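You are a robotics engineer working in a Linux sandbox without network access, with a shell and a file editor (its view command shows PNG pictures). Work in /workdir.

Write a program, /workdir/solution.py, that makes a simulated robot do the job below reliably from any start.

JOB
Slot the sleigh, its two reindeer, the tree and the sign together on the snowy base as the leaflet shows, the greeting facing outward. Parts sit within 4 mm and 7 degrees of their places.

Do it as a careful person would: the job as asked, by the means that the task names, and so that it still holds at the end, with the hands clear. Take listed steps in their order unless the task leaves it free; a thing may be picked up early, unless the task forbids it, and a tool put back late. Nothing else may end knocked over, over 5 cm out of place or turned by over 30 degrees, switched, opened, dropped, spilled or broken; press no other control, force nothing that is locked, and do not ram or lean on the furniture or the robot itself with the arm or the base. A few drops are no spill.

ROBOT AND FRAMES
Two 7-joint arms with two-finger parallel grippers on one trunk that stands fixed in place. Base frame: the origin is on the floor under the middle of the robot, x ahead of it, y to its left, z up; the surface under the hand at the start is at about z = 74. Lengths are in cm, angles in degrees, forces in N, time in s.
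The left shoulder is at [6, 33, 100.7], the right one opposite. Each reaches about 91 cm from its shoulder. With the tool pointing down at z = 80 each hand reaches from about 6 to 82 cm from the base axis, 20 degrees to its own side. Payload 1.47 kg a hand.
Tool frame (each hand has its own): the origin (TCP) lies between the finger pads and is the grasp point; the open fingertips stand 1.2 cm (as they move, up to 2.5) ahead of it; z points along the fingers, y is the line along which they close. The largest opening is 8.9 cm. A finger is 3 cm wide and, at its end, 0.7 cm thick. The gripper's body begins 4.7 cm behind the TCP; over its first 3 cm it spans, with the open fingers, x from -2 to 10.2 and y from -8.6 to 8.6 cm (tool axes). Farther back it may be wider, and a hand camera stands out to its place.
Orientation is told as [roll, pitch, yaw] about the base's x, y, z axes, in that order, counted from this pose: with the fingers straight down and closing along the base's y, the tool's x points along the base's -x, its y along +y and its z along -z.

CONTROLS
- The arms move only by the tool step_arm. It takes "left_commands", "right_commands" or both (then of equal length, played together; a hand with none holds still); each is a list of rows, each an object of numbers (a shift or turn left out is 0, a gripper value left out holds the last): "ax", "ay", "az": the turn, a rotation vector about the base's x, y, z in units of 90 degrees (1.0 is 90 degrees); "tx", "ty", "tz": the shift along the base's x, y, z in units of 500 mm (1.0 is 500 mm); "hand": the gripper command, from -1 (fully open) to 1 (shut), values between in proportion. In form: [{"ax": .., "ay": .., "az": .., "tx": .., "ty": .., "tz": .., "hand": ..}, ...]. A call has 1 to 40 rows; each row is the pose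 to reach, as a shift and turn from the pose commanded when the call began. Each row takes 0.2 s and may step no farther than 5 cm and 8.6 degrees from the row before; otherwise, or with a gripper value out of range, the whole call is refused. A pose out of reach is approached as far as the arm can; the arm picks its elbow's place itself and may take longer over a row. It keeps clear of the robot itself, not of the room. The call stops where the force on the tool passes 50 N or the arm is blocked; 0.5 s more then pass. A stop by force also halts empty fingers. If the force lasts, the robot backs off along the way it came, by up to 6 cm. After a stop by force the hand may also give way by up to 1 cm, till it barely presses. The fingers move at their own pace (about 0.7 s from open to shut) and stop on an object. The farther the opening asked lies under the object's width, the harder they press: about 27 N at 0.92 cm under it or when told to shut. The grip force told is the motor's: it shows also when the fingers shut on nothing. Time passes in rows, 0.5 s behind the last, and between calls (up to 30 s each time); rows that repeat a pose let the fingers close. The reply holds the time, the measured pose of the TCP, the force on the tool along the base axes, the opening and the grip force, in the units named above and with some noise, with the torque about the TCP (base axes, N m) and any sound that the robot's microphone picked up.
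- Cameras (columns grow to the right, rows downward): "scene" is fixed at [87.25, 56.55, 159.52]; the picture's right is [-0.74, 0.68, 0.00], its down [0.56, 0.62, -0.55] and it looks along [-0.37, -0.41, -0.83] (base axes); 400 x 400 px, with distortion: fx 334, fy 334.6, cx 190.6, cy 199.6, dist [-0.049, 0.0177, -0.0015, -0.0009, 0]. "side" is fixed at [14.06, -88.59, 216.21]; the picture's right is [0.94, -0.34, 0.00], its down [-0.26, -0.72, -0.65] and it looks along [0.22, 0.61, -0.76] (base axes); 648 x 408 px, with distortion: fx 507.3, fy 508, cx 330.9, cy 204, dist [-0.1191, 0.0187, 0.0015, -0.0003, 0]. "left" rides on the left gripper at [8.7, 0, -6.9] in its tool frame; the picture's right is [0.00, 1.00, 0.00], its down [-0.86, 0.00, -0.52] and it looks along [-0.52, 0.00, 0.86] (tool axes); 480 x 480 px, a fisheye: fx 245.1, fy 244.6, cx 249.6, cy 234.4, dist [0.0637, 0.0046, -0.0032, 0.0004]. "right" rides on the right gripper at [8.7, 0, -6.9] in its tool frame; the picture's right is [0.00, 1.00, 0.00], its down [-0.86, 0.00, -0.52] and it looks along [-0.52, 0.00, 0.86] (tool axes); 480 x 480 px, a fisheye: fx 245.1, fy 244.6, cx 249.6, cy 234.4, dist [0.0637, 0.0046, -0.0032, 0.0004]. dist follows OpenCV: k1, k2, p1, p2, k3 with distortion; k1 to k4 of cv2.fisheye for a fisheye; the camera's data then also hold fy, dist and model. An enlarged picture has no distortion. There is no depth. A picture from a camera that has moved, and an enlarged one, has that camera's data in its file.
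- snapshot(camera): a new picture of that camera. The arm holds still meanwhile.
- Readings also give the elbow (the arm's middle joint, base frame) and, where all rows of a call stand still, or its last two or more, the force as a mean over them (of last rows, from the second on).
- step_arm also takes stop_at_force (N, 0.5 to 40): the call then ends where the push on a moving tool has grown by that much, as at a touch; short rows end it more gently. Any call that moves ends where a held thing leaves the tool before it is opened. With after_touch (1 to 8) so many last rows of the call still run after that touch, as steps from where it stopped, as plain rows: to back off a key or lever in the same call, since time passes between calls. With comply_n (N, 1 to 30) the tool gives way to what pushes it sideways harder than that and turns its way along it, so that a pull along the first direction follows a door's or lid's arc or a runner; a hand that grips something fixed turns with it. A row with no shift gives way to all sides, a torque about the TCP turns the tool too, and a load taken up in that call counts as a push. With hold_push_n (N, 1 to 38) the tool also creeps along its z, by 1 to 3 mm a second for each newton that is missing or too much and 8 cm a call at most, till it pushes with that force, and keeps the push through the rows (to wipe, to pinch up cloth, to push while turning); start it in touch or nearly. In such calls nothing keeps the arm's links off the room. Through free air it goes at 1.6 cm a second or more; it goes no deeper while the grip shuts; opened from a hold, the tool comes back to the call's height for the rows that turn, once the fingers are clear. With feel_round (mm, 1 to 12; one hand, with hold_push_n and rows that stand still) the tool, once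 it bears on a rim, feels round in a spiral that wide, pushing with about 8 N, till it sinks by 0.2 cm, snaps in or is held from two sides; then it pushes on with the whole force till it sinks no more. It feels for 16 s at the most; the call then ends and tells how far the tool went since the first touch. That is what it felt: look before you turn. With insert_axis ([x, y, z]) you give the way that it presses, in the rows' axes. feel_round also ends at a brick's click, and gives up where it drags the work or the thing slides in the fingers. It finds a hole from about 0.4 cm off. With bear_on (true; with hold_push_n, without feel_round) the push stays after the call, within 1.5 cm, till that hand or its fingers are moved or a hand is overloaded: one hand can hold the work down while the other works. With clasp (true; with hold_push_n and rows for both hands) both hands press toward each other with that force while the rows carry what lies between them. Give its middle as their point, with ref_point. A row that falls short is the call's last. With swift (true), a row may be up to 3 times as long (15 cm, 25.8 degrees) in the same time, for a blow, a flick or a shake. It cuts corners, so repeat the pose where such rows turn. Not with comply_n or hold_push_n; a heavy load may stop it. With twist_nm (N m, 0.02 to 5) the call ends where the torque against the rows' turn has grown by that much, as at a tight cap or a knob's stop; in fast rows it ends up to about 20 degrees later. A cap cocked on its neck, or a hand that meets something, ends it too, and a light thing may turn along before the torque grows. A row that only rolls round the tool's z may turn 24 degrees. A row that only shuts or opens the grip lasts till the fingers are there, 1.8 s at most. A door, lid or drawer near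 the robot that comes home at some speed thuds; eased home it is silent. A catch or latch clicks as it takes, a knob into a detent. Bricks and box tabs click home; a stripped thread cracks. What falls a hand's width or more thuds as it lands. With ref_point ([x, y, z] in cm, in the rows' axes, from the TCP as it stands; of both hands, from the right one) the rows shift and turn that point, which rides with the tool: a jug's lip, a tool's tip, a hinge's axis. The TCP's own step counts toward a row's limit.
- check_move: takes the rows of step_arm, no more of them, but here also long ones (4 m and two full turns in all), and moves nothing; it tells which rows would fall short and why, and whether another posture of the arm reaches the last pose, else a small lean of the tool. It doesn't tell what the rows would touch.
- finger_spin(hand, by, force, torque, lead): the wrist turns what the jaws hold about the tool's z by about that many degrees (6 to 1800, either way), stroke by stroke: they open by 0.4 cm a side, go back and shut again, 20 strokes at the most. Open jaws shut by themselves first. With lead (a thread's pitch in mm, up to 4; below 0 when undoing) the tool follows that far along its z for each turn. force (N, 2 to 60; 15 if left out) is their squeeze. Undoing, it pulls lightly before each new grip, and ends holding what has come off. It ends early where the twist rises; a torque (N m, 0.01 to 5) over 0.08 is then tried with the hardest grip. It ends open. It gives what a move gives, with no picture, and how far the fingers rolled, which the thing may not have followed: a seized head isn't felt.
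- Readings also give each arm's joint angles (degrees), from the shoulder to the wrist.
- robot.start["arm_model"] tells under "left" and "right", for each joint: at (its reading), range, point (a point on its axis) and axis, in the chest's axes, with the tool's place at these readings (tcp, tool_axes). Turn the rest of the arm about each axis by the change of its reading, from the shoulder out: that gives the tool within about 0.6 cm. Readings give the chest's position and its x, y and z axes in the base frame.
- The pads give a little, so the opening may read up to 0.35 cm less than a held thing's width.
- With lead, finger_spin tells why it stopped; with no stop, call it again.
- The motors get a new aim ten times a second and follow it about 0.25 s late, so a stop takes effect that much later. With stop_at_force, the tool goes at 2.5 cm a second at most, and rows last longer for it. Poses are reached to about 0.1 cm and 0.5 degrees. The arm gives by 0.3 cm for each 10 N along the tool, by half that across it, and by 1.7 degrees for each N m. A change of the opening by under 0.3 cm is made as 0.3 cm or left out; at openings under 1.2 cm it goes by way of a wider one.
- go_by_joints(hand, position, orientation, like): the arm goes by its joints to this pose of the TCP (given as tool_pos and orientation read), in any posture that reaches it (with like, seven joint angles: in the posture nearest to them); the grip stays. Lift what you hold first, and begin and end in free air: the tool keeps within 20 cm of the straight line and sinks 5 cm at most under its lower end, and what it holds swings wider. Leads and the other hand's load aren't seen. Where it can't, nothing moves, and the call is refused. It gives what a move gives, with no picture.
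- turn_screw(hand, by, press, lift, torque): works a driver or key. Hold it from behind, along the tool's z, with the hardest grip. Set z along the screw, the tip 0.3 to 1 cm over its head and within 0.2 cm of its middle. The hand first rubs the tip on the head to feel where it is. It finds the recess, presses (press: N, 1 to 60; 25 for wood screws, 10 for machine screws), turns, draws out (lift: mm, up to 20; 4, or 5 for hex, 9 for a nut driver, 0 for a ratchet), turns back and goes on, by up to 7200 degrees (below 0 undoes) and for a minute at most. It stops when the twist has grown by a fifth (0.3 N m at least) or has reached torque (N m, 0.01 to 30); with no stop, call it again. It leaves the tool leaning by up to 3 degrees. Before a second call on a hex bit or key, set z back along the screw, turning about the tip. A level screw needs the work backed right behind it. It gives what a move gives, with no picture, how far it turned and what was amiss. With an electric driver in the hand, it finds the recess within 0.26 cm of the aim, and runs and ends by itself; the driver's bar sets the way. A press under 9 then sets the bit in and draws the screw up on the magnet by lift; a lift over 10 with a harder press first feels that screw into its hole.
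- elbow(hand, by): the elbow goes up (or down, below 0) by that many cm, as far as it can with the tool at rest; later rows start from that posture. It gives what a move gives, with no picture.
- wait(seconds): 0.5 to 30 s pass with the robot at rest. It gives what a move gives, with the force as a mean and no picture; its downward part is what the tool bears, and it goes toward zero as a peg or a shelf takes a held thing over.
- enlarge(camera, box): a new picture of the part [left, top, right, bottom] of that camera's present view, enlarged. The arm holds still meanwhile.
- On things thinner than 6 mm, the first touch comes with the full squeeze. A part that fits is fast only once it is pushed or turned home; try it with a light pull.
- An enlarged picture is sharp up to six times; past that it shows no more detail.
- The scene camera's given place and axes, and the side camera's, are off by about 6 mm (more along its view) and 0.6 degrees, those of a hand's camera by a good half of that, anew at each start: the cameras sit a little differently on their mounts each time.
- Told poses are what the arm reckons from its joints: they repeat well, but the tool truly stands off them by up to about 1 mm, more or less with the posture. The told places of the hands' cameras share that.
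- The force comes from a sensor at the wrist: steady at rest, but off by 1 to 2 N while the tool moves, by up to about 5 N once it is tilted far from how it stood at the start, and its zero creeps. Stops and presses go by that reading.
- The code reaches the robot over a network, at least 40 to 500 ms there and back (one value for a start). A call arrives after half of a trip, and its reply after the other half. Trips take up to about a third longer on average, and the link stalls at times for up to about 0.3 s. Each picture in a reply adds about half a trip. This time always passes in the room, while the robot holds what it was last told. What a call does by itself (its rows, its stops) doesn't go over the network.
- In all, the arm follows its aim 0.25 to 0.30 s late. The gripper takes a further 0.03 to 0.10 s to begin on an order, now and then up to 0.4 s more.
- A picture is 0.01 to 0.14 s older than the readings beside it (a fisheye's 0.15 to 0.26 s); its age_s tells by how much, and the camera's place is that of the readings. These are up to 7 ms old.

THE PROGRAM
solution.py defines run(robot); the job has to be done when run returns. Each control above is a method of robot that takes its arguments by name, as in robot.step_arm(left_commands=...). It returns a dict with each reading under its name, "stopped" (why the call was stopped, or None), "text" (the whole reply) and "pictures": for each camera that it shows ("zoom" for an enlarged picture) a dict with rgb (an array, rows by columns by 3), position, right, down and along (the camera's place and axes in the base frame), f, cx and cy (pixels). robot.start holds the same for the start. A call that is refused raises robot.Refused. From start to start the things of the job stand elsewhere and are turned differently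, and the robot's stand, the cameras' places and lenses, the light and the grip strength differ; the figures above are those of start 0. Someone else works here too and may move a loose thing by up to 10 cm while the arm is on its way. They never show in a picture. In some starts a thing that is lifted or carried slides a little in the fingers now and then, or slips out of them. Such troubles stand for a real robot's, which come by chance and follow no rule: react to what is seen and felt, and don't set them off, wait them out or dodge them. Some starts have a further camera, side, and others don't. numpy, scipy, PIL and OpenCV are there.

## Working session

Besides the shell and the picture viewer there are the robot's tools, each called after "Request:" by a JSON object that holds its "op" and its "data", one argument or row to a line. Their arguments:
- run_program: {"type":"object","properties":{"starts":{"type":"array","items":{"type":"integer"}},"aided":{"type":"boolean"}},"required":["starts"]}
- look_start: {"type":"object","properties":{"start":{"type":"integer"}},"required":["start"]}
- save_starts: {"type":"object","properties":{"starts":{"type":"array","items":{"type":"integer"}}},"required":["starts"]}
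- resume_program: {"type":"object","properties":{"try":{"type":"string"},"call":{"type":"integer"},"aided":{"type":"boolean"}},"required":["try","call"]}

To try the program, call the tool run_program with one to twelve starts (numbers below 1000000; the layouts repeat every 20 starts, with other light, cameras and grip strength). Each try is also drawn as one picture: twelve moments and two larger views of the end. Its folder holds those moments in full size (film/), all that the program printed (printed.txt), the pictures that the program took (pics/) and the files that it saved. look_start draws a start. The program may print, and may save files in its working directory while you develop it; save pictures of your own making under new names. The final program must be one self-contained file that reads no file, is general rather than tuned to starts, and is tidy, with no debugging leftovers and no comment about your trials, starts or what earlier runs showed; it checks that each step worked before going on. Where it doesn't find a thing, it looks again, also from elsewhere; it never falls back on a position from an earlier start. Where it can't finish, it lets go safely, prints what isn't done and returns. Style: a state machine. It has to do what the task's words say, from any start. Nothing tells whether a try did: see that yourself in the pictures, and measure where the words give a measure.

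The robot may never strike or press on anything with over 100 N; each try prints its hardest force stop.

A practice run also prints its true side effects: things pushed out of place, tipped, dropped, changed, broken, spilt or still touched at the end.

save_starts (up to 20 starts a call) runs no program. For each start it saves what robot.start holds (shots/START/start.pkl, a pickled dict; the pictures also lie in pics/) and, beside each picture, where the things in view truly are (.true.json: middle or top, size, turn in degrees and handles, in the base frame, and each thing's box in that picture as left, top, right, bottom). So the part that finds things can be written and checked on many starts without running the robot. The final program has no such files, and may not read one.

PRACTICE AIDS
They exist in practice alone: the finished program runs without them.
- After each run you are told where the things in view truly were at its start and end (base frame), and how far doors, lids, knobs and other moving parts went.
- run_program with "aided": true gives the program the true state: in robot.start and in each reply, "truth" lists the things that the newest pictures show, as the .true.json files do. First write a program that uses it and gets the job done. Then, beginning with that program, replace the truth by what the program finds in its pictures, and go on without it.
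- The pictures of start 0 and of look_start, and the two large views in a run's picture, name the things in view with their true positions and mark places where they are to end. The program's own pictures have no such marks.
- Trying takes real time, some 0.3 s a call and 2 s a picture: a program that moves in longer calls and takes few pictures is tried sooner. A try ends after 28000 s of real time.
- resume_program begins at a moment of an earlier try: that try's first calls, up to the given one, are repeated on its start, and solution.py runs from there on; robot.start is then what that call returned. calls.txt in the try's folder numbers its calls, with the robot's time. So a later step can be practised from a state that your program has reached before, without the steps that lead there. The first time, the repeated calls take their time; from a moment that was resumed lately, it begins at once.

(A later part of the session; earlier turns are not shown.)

View /workdir/tmp/s.png

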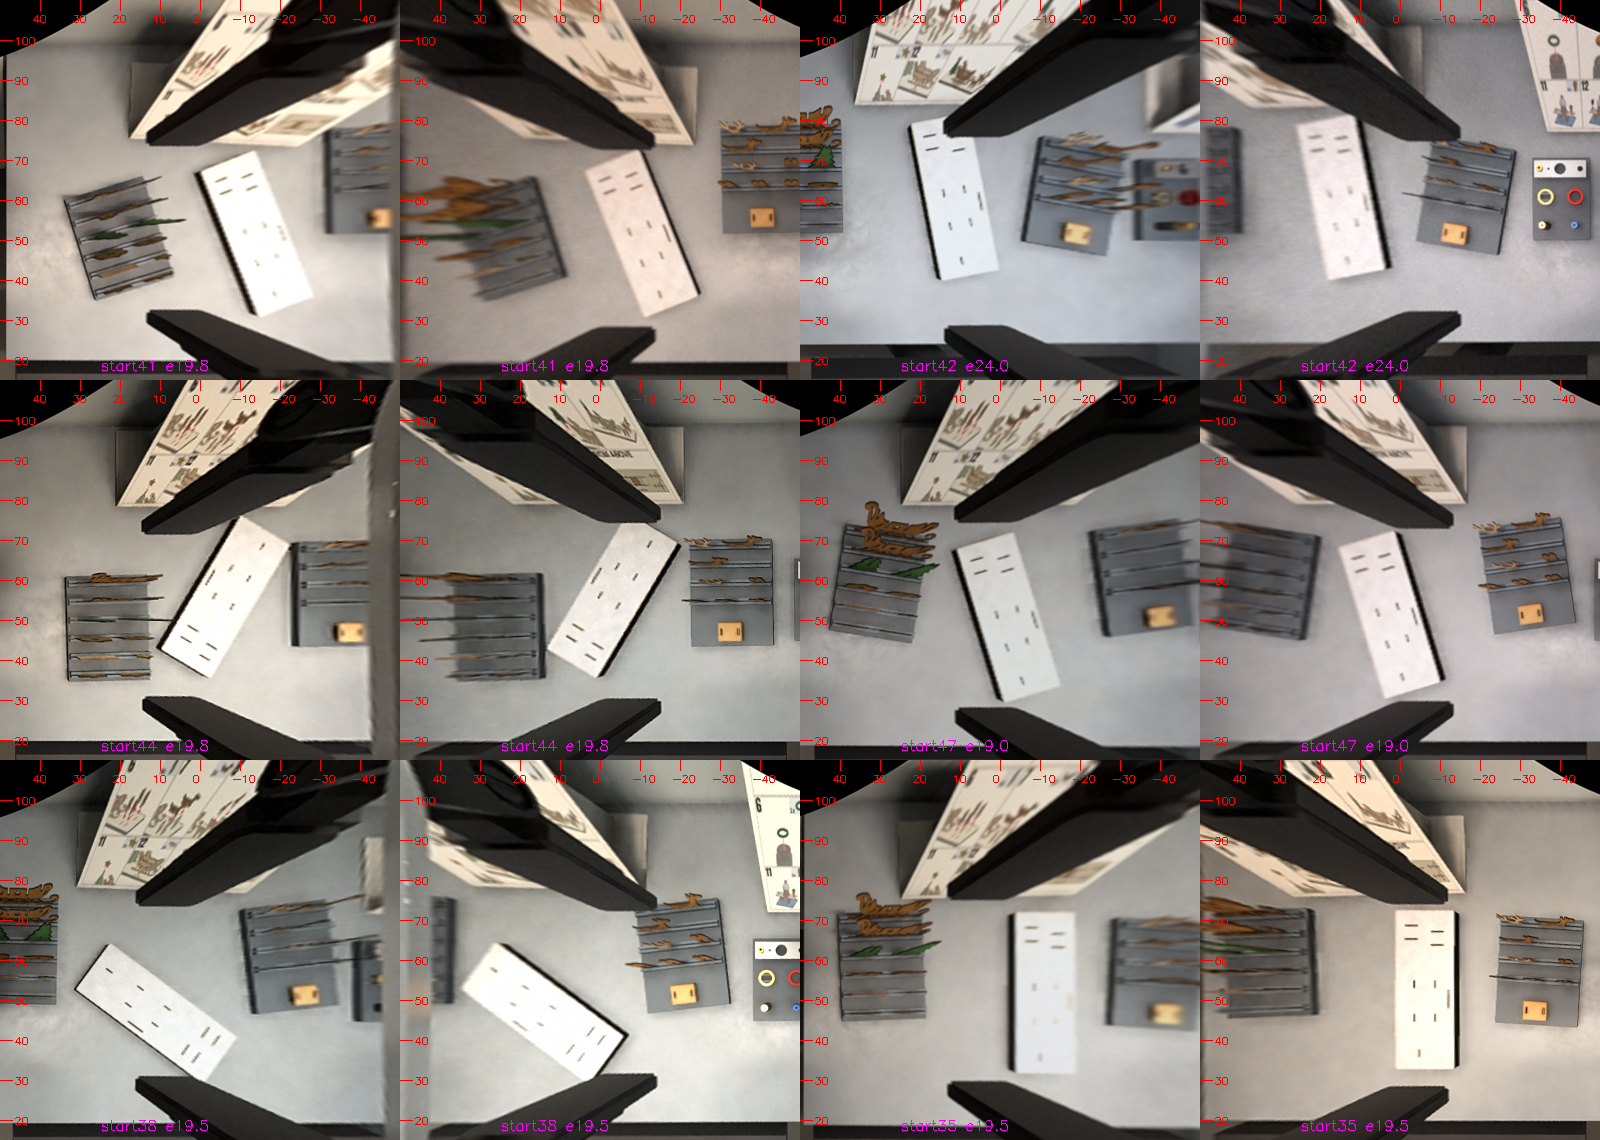

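```bash
cd /workdir; ls; wc -l src/*; ls dev; ls runs 2>/dev/null | tail -20; ls -d */ 
```

```text
build.sh
dev
old
pics
runs
shots
solution.py
src
start0
tmp
   411 src/a_model.py
   459 src/b_vision.py
   338 src/c_arm.py
   395 src/d_plan.py
   250 src/e_find.py
   573 src/f_job.py
  2426 total
ba0.py
ba1.py
ba2.py
ba3.py
base0.py
base1.py
chk1.py
e1.py
e2.py
e3.py
e4.py
ed.py
footer.py
h_cand.py
h_drop.py
h_exp.py
h_move.py
ins.py
ins.sh
kin0.py
l0.py
l1.py
l2.py
l3.py
l4.py
l5.py
lf0.py
lib.py
look1.py
mc.py
mc2.py
mc3.py
mc4.py
o2.py
o3.py
outl.py
p1.py
p2.py
p3.py
q1.py
q10.py
q11.py
q2.py
q3.py
q4.py
q5.py
q6.py
q7.py
q8.py
q9.py
raw.py
reach1.py
show.py
stitch.py
sum.py
t1.py
t2.py
t3.py
t4.py
t5.py
t6.py
t7.py
t8.py
t9.py
vis0.py
wallo.py
x1.py
x2.py
x3.py
x4.py
z1.py
017_start10
017_start20
017_start32
017_start34
018_start1
018_start23
018_start5
018_start6
019_start3
019_start8
020_start34
020_start35
020_start36
020_start37
021_start38
021_start39
022_start41
022_start42
022_start44
022_start47
dev/
old/
pics/
runs/
shots/
src/
start0/
tmp/
```

```bash
cd /workdir; cat src/a_model.py
```

```text
"""Slots the laser-cut sleigh scene together on its snowy base.

Lengths are in cm, angles in degrees and forces in N. A pose is a 4 x 4 matrix.
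"""
import collections
import functools
import itertools

import cv2
import numpy as np
from scipy.optimize import least_squares, linprog
from scipy.spatial import cKDTree
from scipy.spatial.transform import Rotation

# ------------------------------------------------------------------ poses


def pose(position=(0, 0, 0), turn=(0, 0, 0)):
    """The pose with this position and this rotation vector."""
    T = np.eye(4)
    T[:3, :3] = cv2.Rodrigues(np.radians(np.array(turn, float)))[0]
    T[:3, 3] = position
    return T


def flat(x, y, z=0, yaw=0):
    return pose((x, y, z), (0, 0, yaw))


def twist(six):
    return pose(six[:3], six[3:])


def inv(T):
    out = np.eye(4)
    out[:3, :3] = T[:3, :3].T
    out[:3, 3] = -T[:3, :3].T @ T[:3, 3]
    return out


def apply(T, points):
    return np.asarray(points, float) @ T[:3, :3].T + T[:3, 3]


def turn_of(T):
    return Rotation.from_matrix(T[:3, :3]).as_rotvec(degrees=True)


def yaw_of(T):
    return float(np.degrees(np.arctan2(T[1, 0], T[0, 0])))


def wrap(angle):
    return (angle + 180) % 360 - 180


def unit(v):
    return v / np.maximum(np.linalg.norm(v, axis=-1, keepdims=True), 1e-9)


def raised(T, dz):
    return flat(0, 0, dz) @ T


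def at_height(T, z):
    return raised(T, z - T[2, 3])


def shifted(T, shift):
    return pose(shift) @ T


def angle_between(a, b):
    return np.degrees(np.arccos(np.clip((unit(a) * unit(b)).sum(-1), -1, 1)))


UP = np.array([0, 0, 1.])
DOWN = pose(turn=(0, 180, 0))
UPRIGHT = pose(turn=(90, 0, 0))
OVER = pose(turn=(180, 0, 0))

# ------------------------------------------------------------------ shapes

COLOURS = {
    'table': (.68, .68, .68), 'snow': (.90, .89, .88), 'burnt': (.12, .11, .10),
    'brown': (.45, .27, .11), 'green': (.14, .32, .13), 'yellow': (.50, .38, .06),
    'tan': (.62, .50, .36), 'amber': (.50, .27, .09), 'rack': (.35, .36, .37),
    'rail': (.45, .48, .50), 'shade': (.13, .15, .16), 'pad': (.10, .10, .10),
    'unknown': (np.nan,) * 3,
}
SHADE = {name: k for k, name in enumerate(COLOURS)}
GRAIN = 0.02


def loop(text):
    return np.array([point.split(',') for point in text.split()], float)


def mirrored(text):
    """A symmetric outline from its right half, which starts and ends on the axis."""
    half = loop(text)
    return np.vstack([half, half[-2:0:-1] * [-1, 1]])


def oblong(x, y, length, width):
    return np.array([[-1, -1], [1, -1], [1, 1], [-1, 1]]) * [length / 2, width / 2] + [x, y]


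class Solid:
    """An outline with holes, drawn out from lo to hi along the third axis of its frame."""

    def __init__(self, loops, lo, hi, face, side, frame=np.eye(4), spacing=0.15):
        self.loops, self.frame = loops, frame
        self.face, self.side = SHADE[face], SHADE[side]
        self.lo, self.hi = np.r_[loops[0].min(0), lo], np.r_[loops[0].max(0), hi]
        self.mask = None
        if len(loops) > 1 or len(loops[0]) > 4:
            columns, rows = np.ceil((self.hi - self.lo)[:2] / GRAIN).astype(int) + 1
            self.mask = np.zeros((rows, columns), np.uint8)
            cv2.fillPoly(self.mask, [np.rint((c - self.lo[:2]) / GRAIN).astype(np.int32) for c in loops], 1)
        points, tangents = [], []
        for corners in loops:
            for a, b in zip(corners, np.roll(corners, -1, 0)):
                length = np.linalg.norm(b - a)
                count = max(1, round(length / (spacing if length < 10 else .4)))
                points += [a + (b - a) * (k + .5) / count for k in range(count)]
                tangents += [(b - a) / length] * count
        self.rim = apply(frame, np.vstack([np.c_[points, np.full(len(points), z)] for z in (lo, hi)]))
        self.tangents = np.tile(np.c_[tangents, np.zeros(len(points))] @ frame[:3, :3].T, (2, 1))

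    def grid(self, spacing, margin=0.):
        """Evenly spaced points on and round the outline's plane."""
        xs, ys = (np.arange(self.lo[k] - margin + spacing / 2, self.hi[k] + margin, spacing) for k in (0, 1))
        return np.array(list(itertools.product(xs, ys, [0.])))

    def covers(self, xy):
        cell = np.rint((xy - self.lo[:2]) / GRAIN).astype(int)
        rows, columns = self.mask.shape
        within = (cell >= 0).all(-1) & (cell < [columns, rows]).all(-1)
        return within & (self.mask[cell[..., 1].clip(0, rows - 1), cell[..., 0].clip(0, columns - 1)] > 0)


def block(xs, ys, zs, face, side=None):
    outline = oblong(np.mean(xs), np.mean(ys), abs(xs[1] - xs[0]), abs(ys[1] - ys[0]))
    return Solid([outline], min(zs), max(zs), face, side or face, spacing=0.4)


class Body:
    """A rigid thing. Its pose is kept relative to its parent, so it moves along with that."""

    def __init__(self, name, solids, traced=None):
        self.name, self.solids = name, solids
        self.parent, self.local = None, None
        traced = solids[:traced]
        self.rim = np.vstack([solid.rim for solid in traced])
        self.tangents = np.vstack([solid.tangents for solid in traced])

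    @property
    def pose(self):
        return self.local if self.parent is None else self.parent.pose @ self.local

    @property
    def lighting(self):
        """How bright the faces and the sides are, against their listed colours."""
        return 1, 1

    def attach(self, parent, local=None):
        world = self.pose if local is None else None
        self.parent = parent
        self.local = local if local is not None else (world if parent is None else inv(parent.pose) @ world)


class Slab(Body):
    """The base or a rack, which stands loose on the table. Its frame lies in its top."""

    def __init__(self, name, solids, size, traced=None):
        super().__init__(name, solids, traced)
        self.size, self.drawn = size, 0.
        self.lows, self.highs = np.array([solid.lo for solid in solids]), np.array([solid.hi for solid in solids])

    def heights(self, points, margin=0.):
        """The height of its top under each point or within the margin of it, or else that of the table."""
        local = apply(inv(self.pose), points)[:, None, :2]
        over = ((local > self.lows[:, :2] - margin) & (local < self.highs[:, :2] + margin)).all(2)
        return np.where(over, self.pose[2, 3] + self.highs[:, 2], TABLE_Z).max(1)


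# ------------------------------------------------------------------ the kit

PLY = 0.3
TABLE_Z = 74.0
BASE_SIZE = (38.0, 14.0, 1.6)
RACK_SIZE = (19.94, 25.94, 1.3)
RAIL_LENGTH, RAIL_HEIGHT, RAIL_GAP, RAIL_SPAN = 19.45, 0.8, 0.16, 0.76
SLOTS = ([oblong(x, y, 1.85, .325) for x in (-6.7, 1.3) for y in (-2.5, 2.5)]
         + [oblong(-15.2, 1.4, 1.85, .325), oblong(-2.2, -5.7, 4.45, .325)]
         + [oblong(x, y, .325, 3.05) for x, y in ((10.7, -3), (13.9, -3), (12.1, 3.2), (15.3, 3.2))])
RACK_ROWS = {'left': (-11, -6.6, -2.2, 2.2, 6.6, 11), 'right': (-2.2, 2.2, 6.6, 11)}

OUTLINES = {
    'wall': [
        loop('-8.24,9.6 -8.23,9.05 -7.96,8.61 -7.7,8.43 -7.03,8.25 -6.48,5.87 -5.97,4.55 -5.42,3.82 -4.45,3.14 '
             '-4.82,2.59 -5.24,2.13 -6.21,1.53 -6.72,1.51 -6.91,1.79 -7.15,1.89 -7.56,1.77 -7.75,1.4 -7.66,1.08 '
             '-7.35,.9 -4.9,.9 -4.9,.2 -4.75,0 -3.25,0 -3.1,.2 -3.1,.9 3.1,.9 3.1,.2 3.25,0 4.75,0 4.9,.2 4.9,.9 '
             '6.62,.9 7.99,1.12 8.66,1.41 9.25,1.94 9.57,2.86 9.47,3.53 9.13,3.98 8.59,4.21 8.13,4.21 7.7,3.95 '
             '7.36,3.25 7.55,2.87 7.98,2.86 8.17,3.1 8.33,3.63 8.67,3.54 8.9,3.24 8.94,2.88 8.76,2.38 8.48,2.07 '
             '7.9,1.75 7.22,1.59 6.36,1.56 5.62,2.22 5.03,3.05 5.6,3.45 6.13,3.94 6.65,4.96 7.02,6.15 7.12,6.79 '
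             '6.96,7.22 6.56,7.55 6.14,7.6 5.36,7.34 5.23,6.98 5.23,5.52 4.91,5.52 4.91,6.91 4.78,7.18 4.33,6.93 '
             '3.52,6.21 3.09,6.05 2.58,6 2.44,5.78 2.44,4.02 2.12,4.02 2.12,5.78 1.98,6 -1.42,6 -1.56,5.78 '
             '-1.56,4.02 -1.88,4.02 -1.88,5.78 -2.02,6 -2.5,6.06 -3.16,6.43 -3.89,7.78 -4.15,8.1 -4.44,8.27 '
             '-4.56,8.09 -4.56,6.31 -4.88,6.31 -4.88,8.06 -5,8.28 -5,8.49 -5.45,8.82 -6.17,9.92 -6.7,10.25 '
             '-7.32,10.29 -7.9,10.05'),
        loop('-2.98,2.98 -2.76,2.19 -3.82,1.52 -5.16,1.52 -4.45,2.24 -3.89,2.98'),
        loop('-.39,2.51 -.39,2.16 -.69,1.53 -2.89,1.53 -1.88,2.45 -1.35,2.8 -.75,2.8'),
        loop('.97,2.51 1.33,2.8 1.93,2.8 2.46,2.45 3.46,1.53 1.27,1.53 .97,2.16'),
        loop('3.57,2.98 4.44,2.98 5.02,2.2 5.56,1.53 4.34,1.53 3.34,2.19'),
        loop('-.24,3 .82,3 .54,2.44 .76,1.53 -.2,1.53 .04,2.44'),
        loop('-7.03,9.5 -6.35,9.01 -5.98,8.3 -5.74,7.14 -5.73,5.87 -6.07,7.55 -6.56,8.87'),
        loop('.3,5.32 .51,4.9 .98,4.84 .65,4.52 .72,4.03 .3,4.24 -.13,4.03 -.06,4.52 -.39,4.84 .08,4.9')],
    'bearer': [
        mirrored('0,0 2.2,0 2.34,.22 2.34,1 2.66,1 2.66,.22 2.8,0 3.3,0 3.3,1.9 .7,1.9 .7,2.13 .53,2.3 0,2.3')],
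    'seat': [oblong(0, 0, 5.6, 4.6), oblong(-2, 0, .35, 1.45), oblong(2, 0, .35, 1.45)],
    'backrest': [
        mirrored('0,0 2.2,0 2.34,.22 2.34,1.8 2.66,1.8 2.66,.22 2.8,0 3.3,0 3.3,3.8 3,4.17 2.65,4.48 2.25,4.66 '
                 '1.4,4.77 .92,4.93 .54,5.16 0,5.6'),
        mirrored('0,2.9 .45,2.63 .33,3.14 .73,3.49 .2,3.53 0,4.02')],
    'dashboard': [
        mirrored('0,0 2.2,0 2.34,.22 2.34,1.8 2.66,1.8 2.66,.22 2.8,0 3.3,0 3.3,3.1 2.5,3.5 1.6,3.8 .8,3.92 0,3.95'),
        mirrored('0,2.18 .3,2.3 .42,2.6 .3,2.9 0,3.02')],
    'leg': [
        mirrored('0,0 1.35,0 1.5,.22 1.5,.97 1.43,1.5 1.4,2.3 1.53,3.75 1.52,4.37 1.4,5 1.28,5.28 1.05,5.56 '
                 '.65,5.7 .32,5.7 .16,5.48 .16,4.7 0,4.7'),
        mirrored('0,1 .78,1 .58,2.7 0,3.35')],
    'body': [
        loop('4.6,4.26 4.4,4.44 3.49,4.79 3,5.19 2.68,5.19 2.56,5 2.56,4.42 2.24,4.42 2.24,5 2.1,5.2 1.8,5.2 '
             '1.64,4.96 1.48,4.48 1.48,4.18 1.59,3.89 1.16,3.02 .69,2.43 -3.12,2.43 -3.46,2.36 -4,2.79 -4.22,3.22 '
             '-4.44,3.27 -4.64,2.64 -4.44,2.14 -3.87,1.64 -3.85,.63 -3.67,.3 -3.43,.12 -2.87,.02 -2.74,.24 -2.74,1 '
             '-2.42,1 -2.42,.23 -2.26,0 .34,0 .5,.24 .5,1 .82,1 .82,.24 .98,0 1.55,0 1.91,.21 2.13,.55 2.18,.95 '
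             '2.17,1.69 2.61,2.67 2.84,3.38 4.29,3.59 4.6,3.85')],
    'antlers': [
        mirrored('0,.8 .16,.8 .16,.23 .28,0 .83,0 .85,.87 1.6,1.03 1.71,1.2 1.57,1.43 .9,1.45 1.38,1.88 1.9,2.51 '
                 '2.35,2.57 2.6,2.71 2.9,3.23 2.85,3.48 2.63,3.5 2.37,3.08 2.13,2.96 2.31,3.74 2.25,4.45 2.08,4.52 '
                 '1.93,4.4 1.8,3.52 1.36,2.76 1.21,3.38 .94,3.83 .77,4.01 .56,3.95 .52,3.76 .8,3.12 .9,2.33 '
                 '.14,1.74 0,1.74')],
    'short tree': [
        mirrored('0,0 .75,0 .9,.2 .9,1.8 3.3,1.8 1.8,4.1 2.68,4.1 1.3,6.5 1.97,6.5 .9,8.5 .3,8.5 .17,8.28 '
                 '.17,4.7 0,4.7')],
    'tall tree': [
        mirrored('0,3.8 .17,3.8 .17,.22 .3,0 .88,0 .88,.9 3.3,.9 1.8,3.2 2.68,3.2 1.3,5.6 1.97,5.6 .8,7.8 1.2,7.8 '
                 '.53,10 .28,10 .17,9.8 .17,9.3 0,9.3')],
    'star': [mirrored('0,1.42 .16,1.42 .16,.85 .29,.65 .3,.47 1.18,0 .97,1.34 1.9,2.28 .6,2.47 0,3.62')],
    'sign': [mirrored('0,0 2.05,0 2.2,.2 2.2,.9 4.1,.9 4.38,1.02 4.5,1.3 4.5,2.5 4.38,2.8 4.1,2.9 0,2.9')],
}
FINISH = {'antlers': ('tan', 'amber'), 'sign': ('tan', 'amber'), 'star': ('yellow', 'burnt'),
          'short tree': ('green', 'burnt'), 'tall tree': ('green', 'burnt')}
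ONE_WAY = ('wall', 'body', 'sign')

# How far above its place a part first meets its mates, and how far the joint then slides.
JOINTS = {'wall': (.9, .9), 'bearer': (3, 1), 'seat': (1.2, .4), 'backrest': (3.9, 1.8), 'dashboard': (3.5, 1.8),
          'leg': (.9, .9), 'body': (2, 1), 'antlers': (1.6, .8), 'short tree': (.9, .9), 'tall tree': (7.6, 3.8),
          'star': (2.1, .8), 'sign': (.9, .9)}

# In the leaflet's order: kind, rack, place in the rack, place on the base, and the steps that it builds on.
LEAFLET = [
    ('wall', 'left', flat(-.5, 6.6), flat(-2.7, 2.5, -.9), ()),
    ('wall', 'left', flat(-.5, 11), flat(-2.7, -2.5, -.9), ()),
    ('bearer', 'left', flat(-5, -11), flat(-4.42, 0, 2.12, 90), (0, 1)),
    ('bearer', 'left', flat(5, -11), flat(-.42, 0, 2.12, 90), (0, 1)),
    ('seat', 'right', flat(0, -9.3, .95), flat(-2.42, 0, 4.17), (2, 3)),
    ('backrest', 'left', flat(-5, -2.2), flat(-7.42, 0, 3.66, 90), (0, 1)),
    ('dashboard', 'left', flat(5, -2.2), flat(2.37, 0, 2.98, 90), (0, 1)),
    ('leg', 'right', flat(-7, -2.2), flat(10.7, -3, -.9, 90), ()),
    ('leg', 'right', flat(0, -2.2), flat(13.9, -3, -.9, 90), ()),
    ('leg', 'right', flat(7, -2.2), flat(12.1, 3.2, -.9, 90), ()),
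    ('leg', 'right', flat(7, 2.2), flat(15.3, 3.2, -.9, 90), ()),
    ('body', 'right', flat(-3.65, 6.6), flat(13.26, -3, 2.8), (7, 8)),
    ('body', 'right', flat(3.85, 11), flat(14.66, 3.2, 2.8), (9, 10)),
    ('antlers', 'right', flat(-3, 2.2), flat(15.66, -3, 6.42, 90), (11,)),
    ('antlers', 'right', flat(-6, 11), flat(17.06, 3.2, 6.42, 90), (12,)),
    ('short tree', 'left', flat(-5, 2.2), flat(-15.2, 1.4, -.9), ()),
    ('tall tree', 'left', flat(5, 2.2), flat(-15.2, 1.4, 0, 90), (15,)),
    ('star', 'left', flat(6.8, -6.6), flat(-15.2, 1.4, 7.88), (16,)),
    ('sign', 'left', flat(-4, -6.6), flat(-2.2, -5.7, -.9), ()),
]


class Part(Body):
    """A plywood part. Its x runs along it and its z upward; all but the seat stand on edge."""

    def __init__(self, kind, rack, home, goal, mates):
        face, side = FINISH.get(kind, ('brown', 'burnt'))
        frame = np.eye(4) if kind == 'seat' else UPRIGHT
        self.plate = plate = Solid(OUTLINES[kind], -PLY / 2, PLY / 2, face, side, frame)
        super().__init__(kind, [plate])
        inside = plate.grid(.4)
        inside = inside[plate.covers(inside[:, :2])]
        self.surface = np.vstack([self.rim] + [apply(frame, inside + [0, 0, z]) for z in (-PLY / 2, PLY / 2)])
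        self.normal = frame[:3, 2]
        self.rack, self.home, self.goal, self.mates = rack, home, goal, mates
        self.travel, self.depth = JOINTS[kind]
        self.attach(rack, home)
        self.middle = (self.rim.min(0) + self.rim.max(0)) / 2
        self.top = np.array([0, 0, self.rim[:, 2].max()])
        self.shelved, self.last_pose, self.missed = True, None, []

    @property
    def centre(self):
        return apply(self.pose, self.middle)

    @property
    def goals(self):
        """The poses on the base that are right for this part."""
        return [self.goal] if self.name in ONE_WAY else [self.goal, self.goal @ flat(0, 0, 0, 180)]

    def misfit(self, base):
        """The shift of its middle and the angle by which it stands off its place."""
        errors = [inv(base.pose @ goal) @ self.pose for goal in self.goals]
        error = min(errors, key=lambda T: np.linalg.norm(turn_of(T)))
        return apply(error, self.middle) - self.middle, np.linalg.norm(turn_of(error))

    def is_home(self, base):
        """Whether it stands well within the tolerances; antlers are held to less, as they show a leaning reindeer."""
        shift, angle = self.misfit(base)
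        return np.linalg.norm(shift) < (.22 if self.name == 'antlers' else .32) and angle < 5.8

    def is_slotted(self, base):
        """Whether it stands in its slots, be it askew or not pushed home."""
        shift, angle = self.misfit(base)
        return abs(shift[:2]).max() < .8 and shift[2] < self.depth and angle < 15

    def lose(self):
        if self.local is not None:
            self.last_pose = self.pose
        self.parent, self.local, self.shelved = None, None, False

    @property
    def lighting(self):
        upward = abs(self.pose[2, :3] @ self.normal)
        return 1 + .75 * upward, 1 - .4 * upward


def make_base():
    length, width, height = BASE_SIZE
    top = Solid([oblong(0, 0, length, width)] + SLOTS, -.9, 0, 'snow', 'burnt')
    bottom = block((-length / 2, length / 2), (-width / 2, width / 2), (-height, -.9), 'burnt')
    base = Slab('base', [top, bottom], BASE_SIZE, 1)
    upper = base.rim[:, 2] == 0
    base.rim, base.tangents = base.rim[upper], base.tangents[upper]
    return base


def make_rack(side):
    length, width, height = RACK_SIZE
    solids = [block((-length / 2, length / 2), (-width / 2, width / 2), (-height, 0), 'rack', 'shade')]
    along = (-RAIL_LENGTH / 2, RAIL_LENGTH / 2)
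    for row, sign in itertools.product(RACK_ROWS[side], (-1, 1)):
        solids.append(block(along, (row + sign * RAIL_GAP, row + sign * RAIL_SPAN), (0, RAIL_HEIGHT), 'rail', 'shade'))
    if side == 'right':
        solids += [block((x - .3, x + .3), (-10.8, -7.8), (0, RAIL_HEIGHT), 'rail', 'shade') for x in (-1.7, 1.7)]
    rack = Slab(side + ' rack', solids, RACK_SIZE)
    rack.side = side
    return rack


# ------------------------------------------------------------------ the hand

CAMERA_MOUNT = np.array([[0, -.8559, -.5171, 8.68], [1, 0, 0, 0], [0, -.5171, .8559, -6.99], [0, 0, 0, 1]])
PAD_WIDTH, PAD_THICKNESS, PAD_LENGTH = 3.1, 0.72, 3.9


def tip_lead(width):
    """How far the fingertips stand ahead of the TCP at this opening."""
    return np.sqrt(32.5 - (width / 2 - .75) ** 2) - 3.15


def hand_boxes(width):
    """The gripper as boxes (x range, y range, z range) in the tool frame; the pads come first."""
    tip, half = tip_lead(width), width / 2
    boxes = [((-PAD_WIDTH / 2, PAD_WIDTH / 2), (half, half + PAD_THICKNESS), (tip - PAD_LENGTH, tip)),
             ((-.85, .85), (half + .7, half + 1.35), (tip - PAD_LENGTH, tip - .8)),
             ((-1.35, 1.35), (min(half, 1) + .2, half + 1.8), (-4.7, tip - PAD_LENGTH)),
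             ((-1, 1), (half + 1.8, half + 3.2), (-4.7, tip - 4.8)),
             ((-.7, .7), (half + 3.2, min(half + 5, 8.6)), (-8, tip - 5.8))]
    boxes = [(xs, (sign * ys[0], sign * ys[1]), zs) for xs, ys, zs in boxes for sign in (-1, 1)]
    return boxes + [((-2.2, 2.9), (-5.2, 5.2), (-8, -4.7)), ((-5, 3.6), (-5.2, 5.2), (-22, -8)),
                    ((7.4, 11), (-1.4, 1.4), (-10.2, -6.6))]


@functools.lru_cache(maxsize=None)
def hand_extents(width):
    """The middles and the half sizes of the gripper's boxes."""
    boxes = np.array(hand_boxes(width))
    return boxes.mean(2), np.ptp(boxes, axis=2) / 2


@functools.lru_cache(maxsize=None)
def hand_points(width):
    """Points along all edges of the gripper's boxes."""
    points = []
    for box in hand_boxes(width):
        for a, b in itertools.combinations(np.array(list(itertools.product(*box))), 2):
            if (a != b).sum() == 1:
                points.append(np.linspace(a, b, int(abs(b - a).max() / .8) + 2))
    return np.unique(np.vstack(points), axis=0)


@functools.lru_cache(maxsize=None)
def hand_solids(width):
    return [block(*box, 'pad' if k < 2 else 'unknown') for k, box in enumerate(hand_boxes(width)[:-1])]
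```

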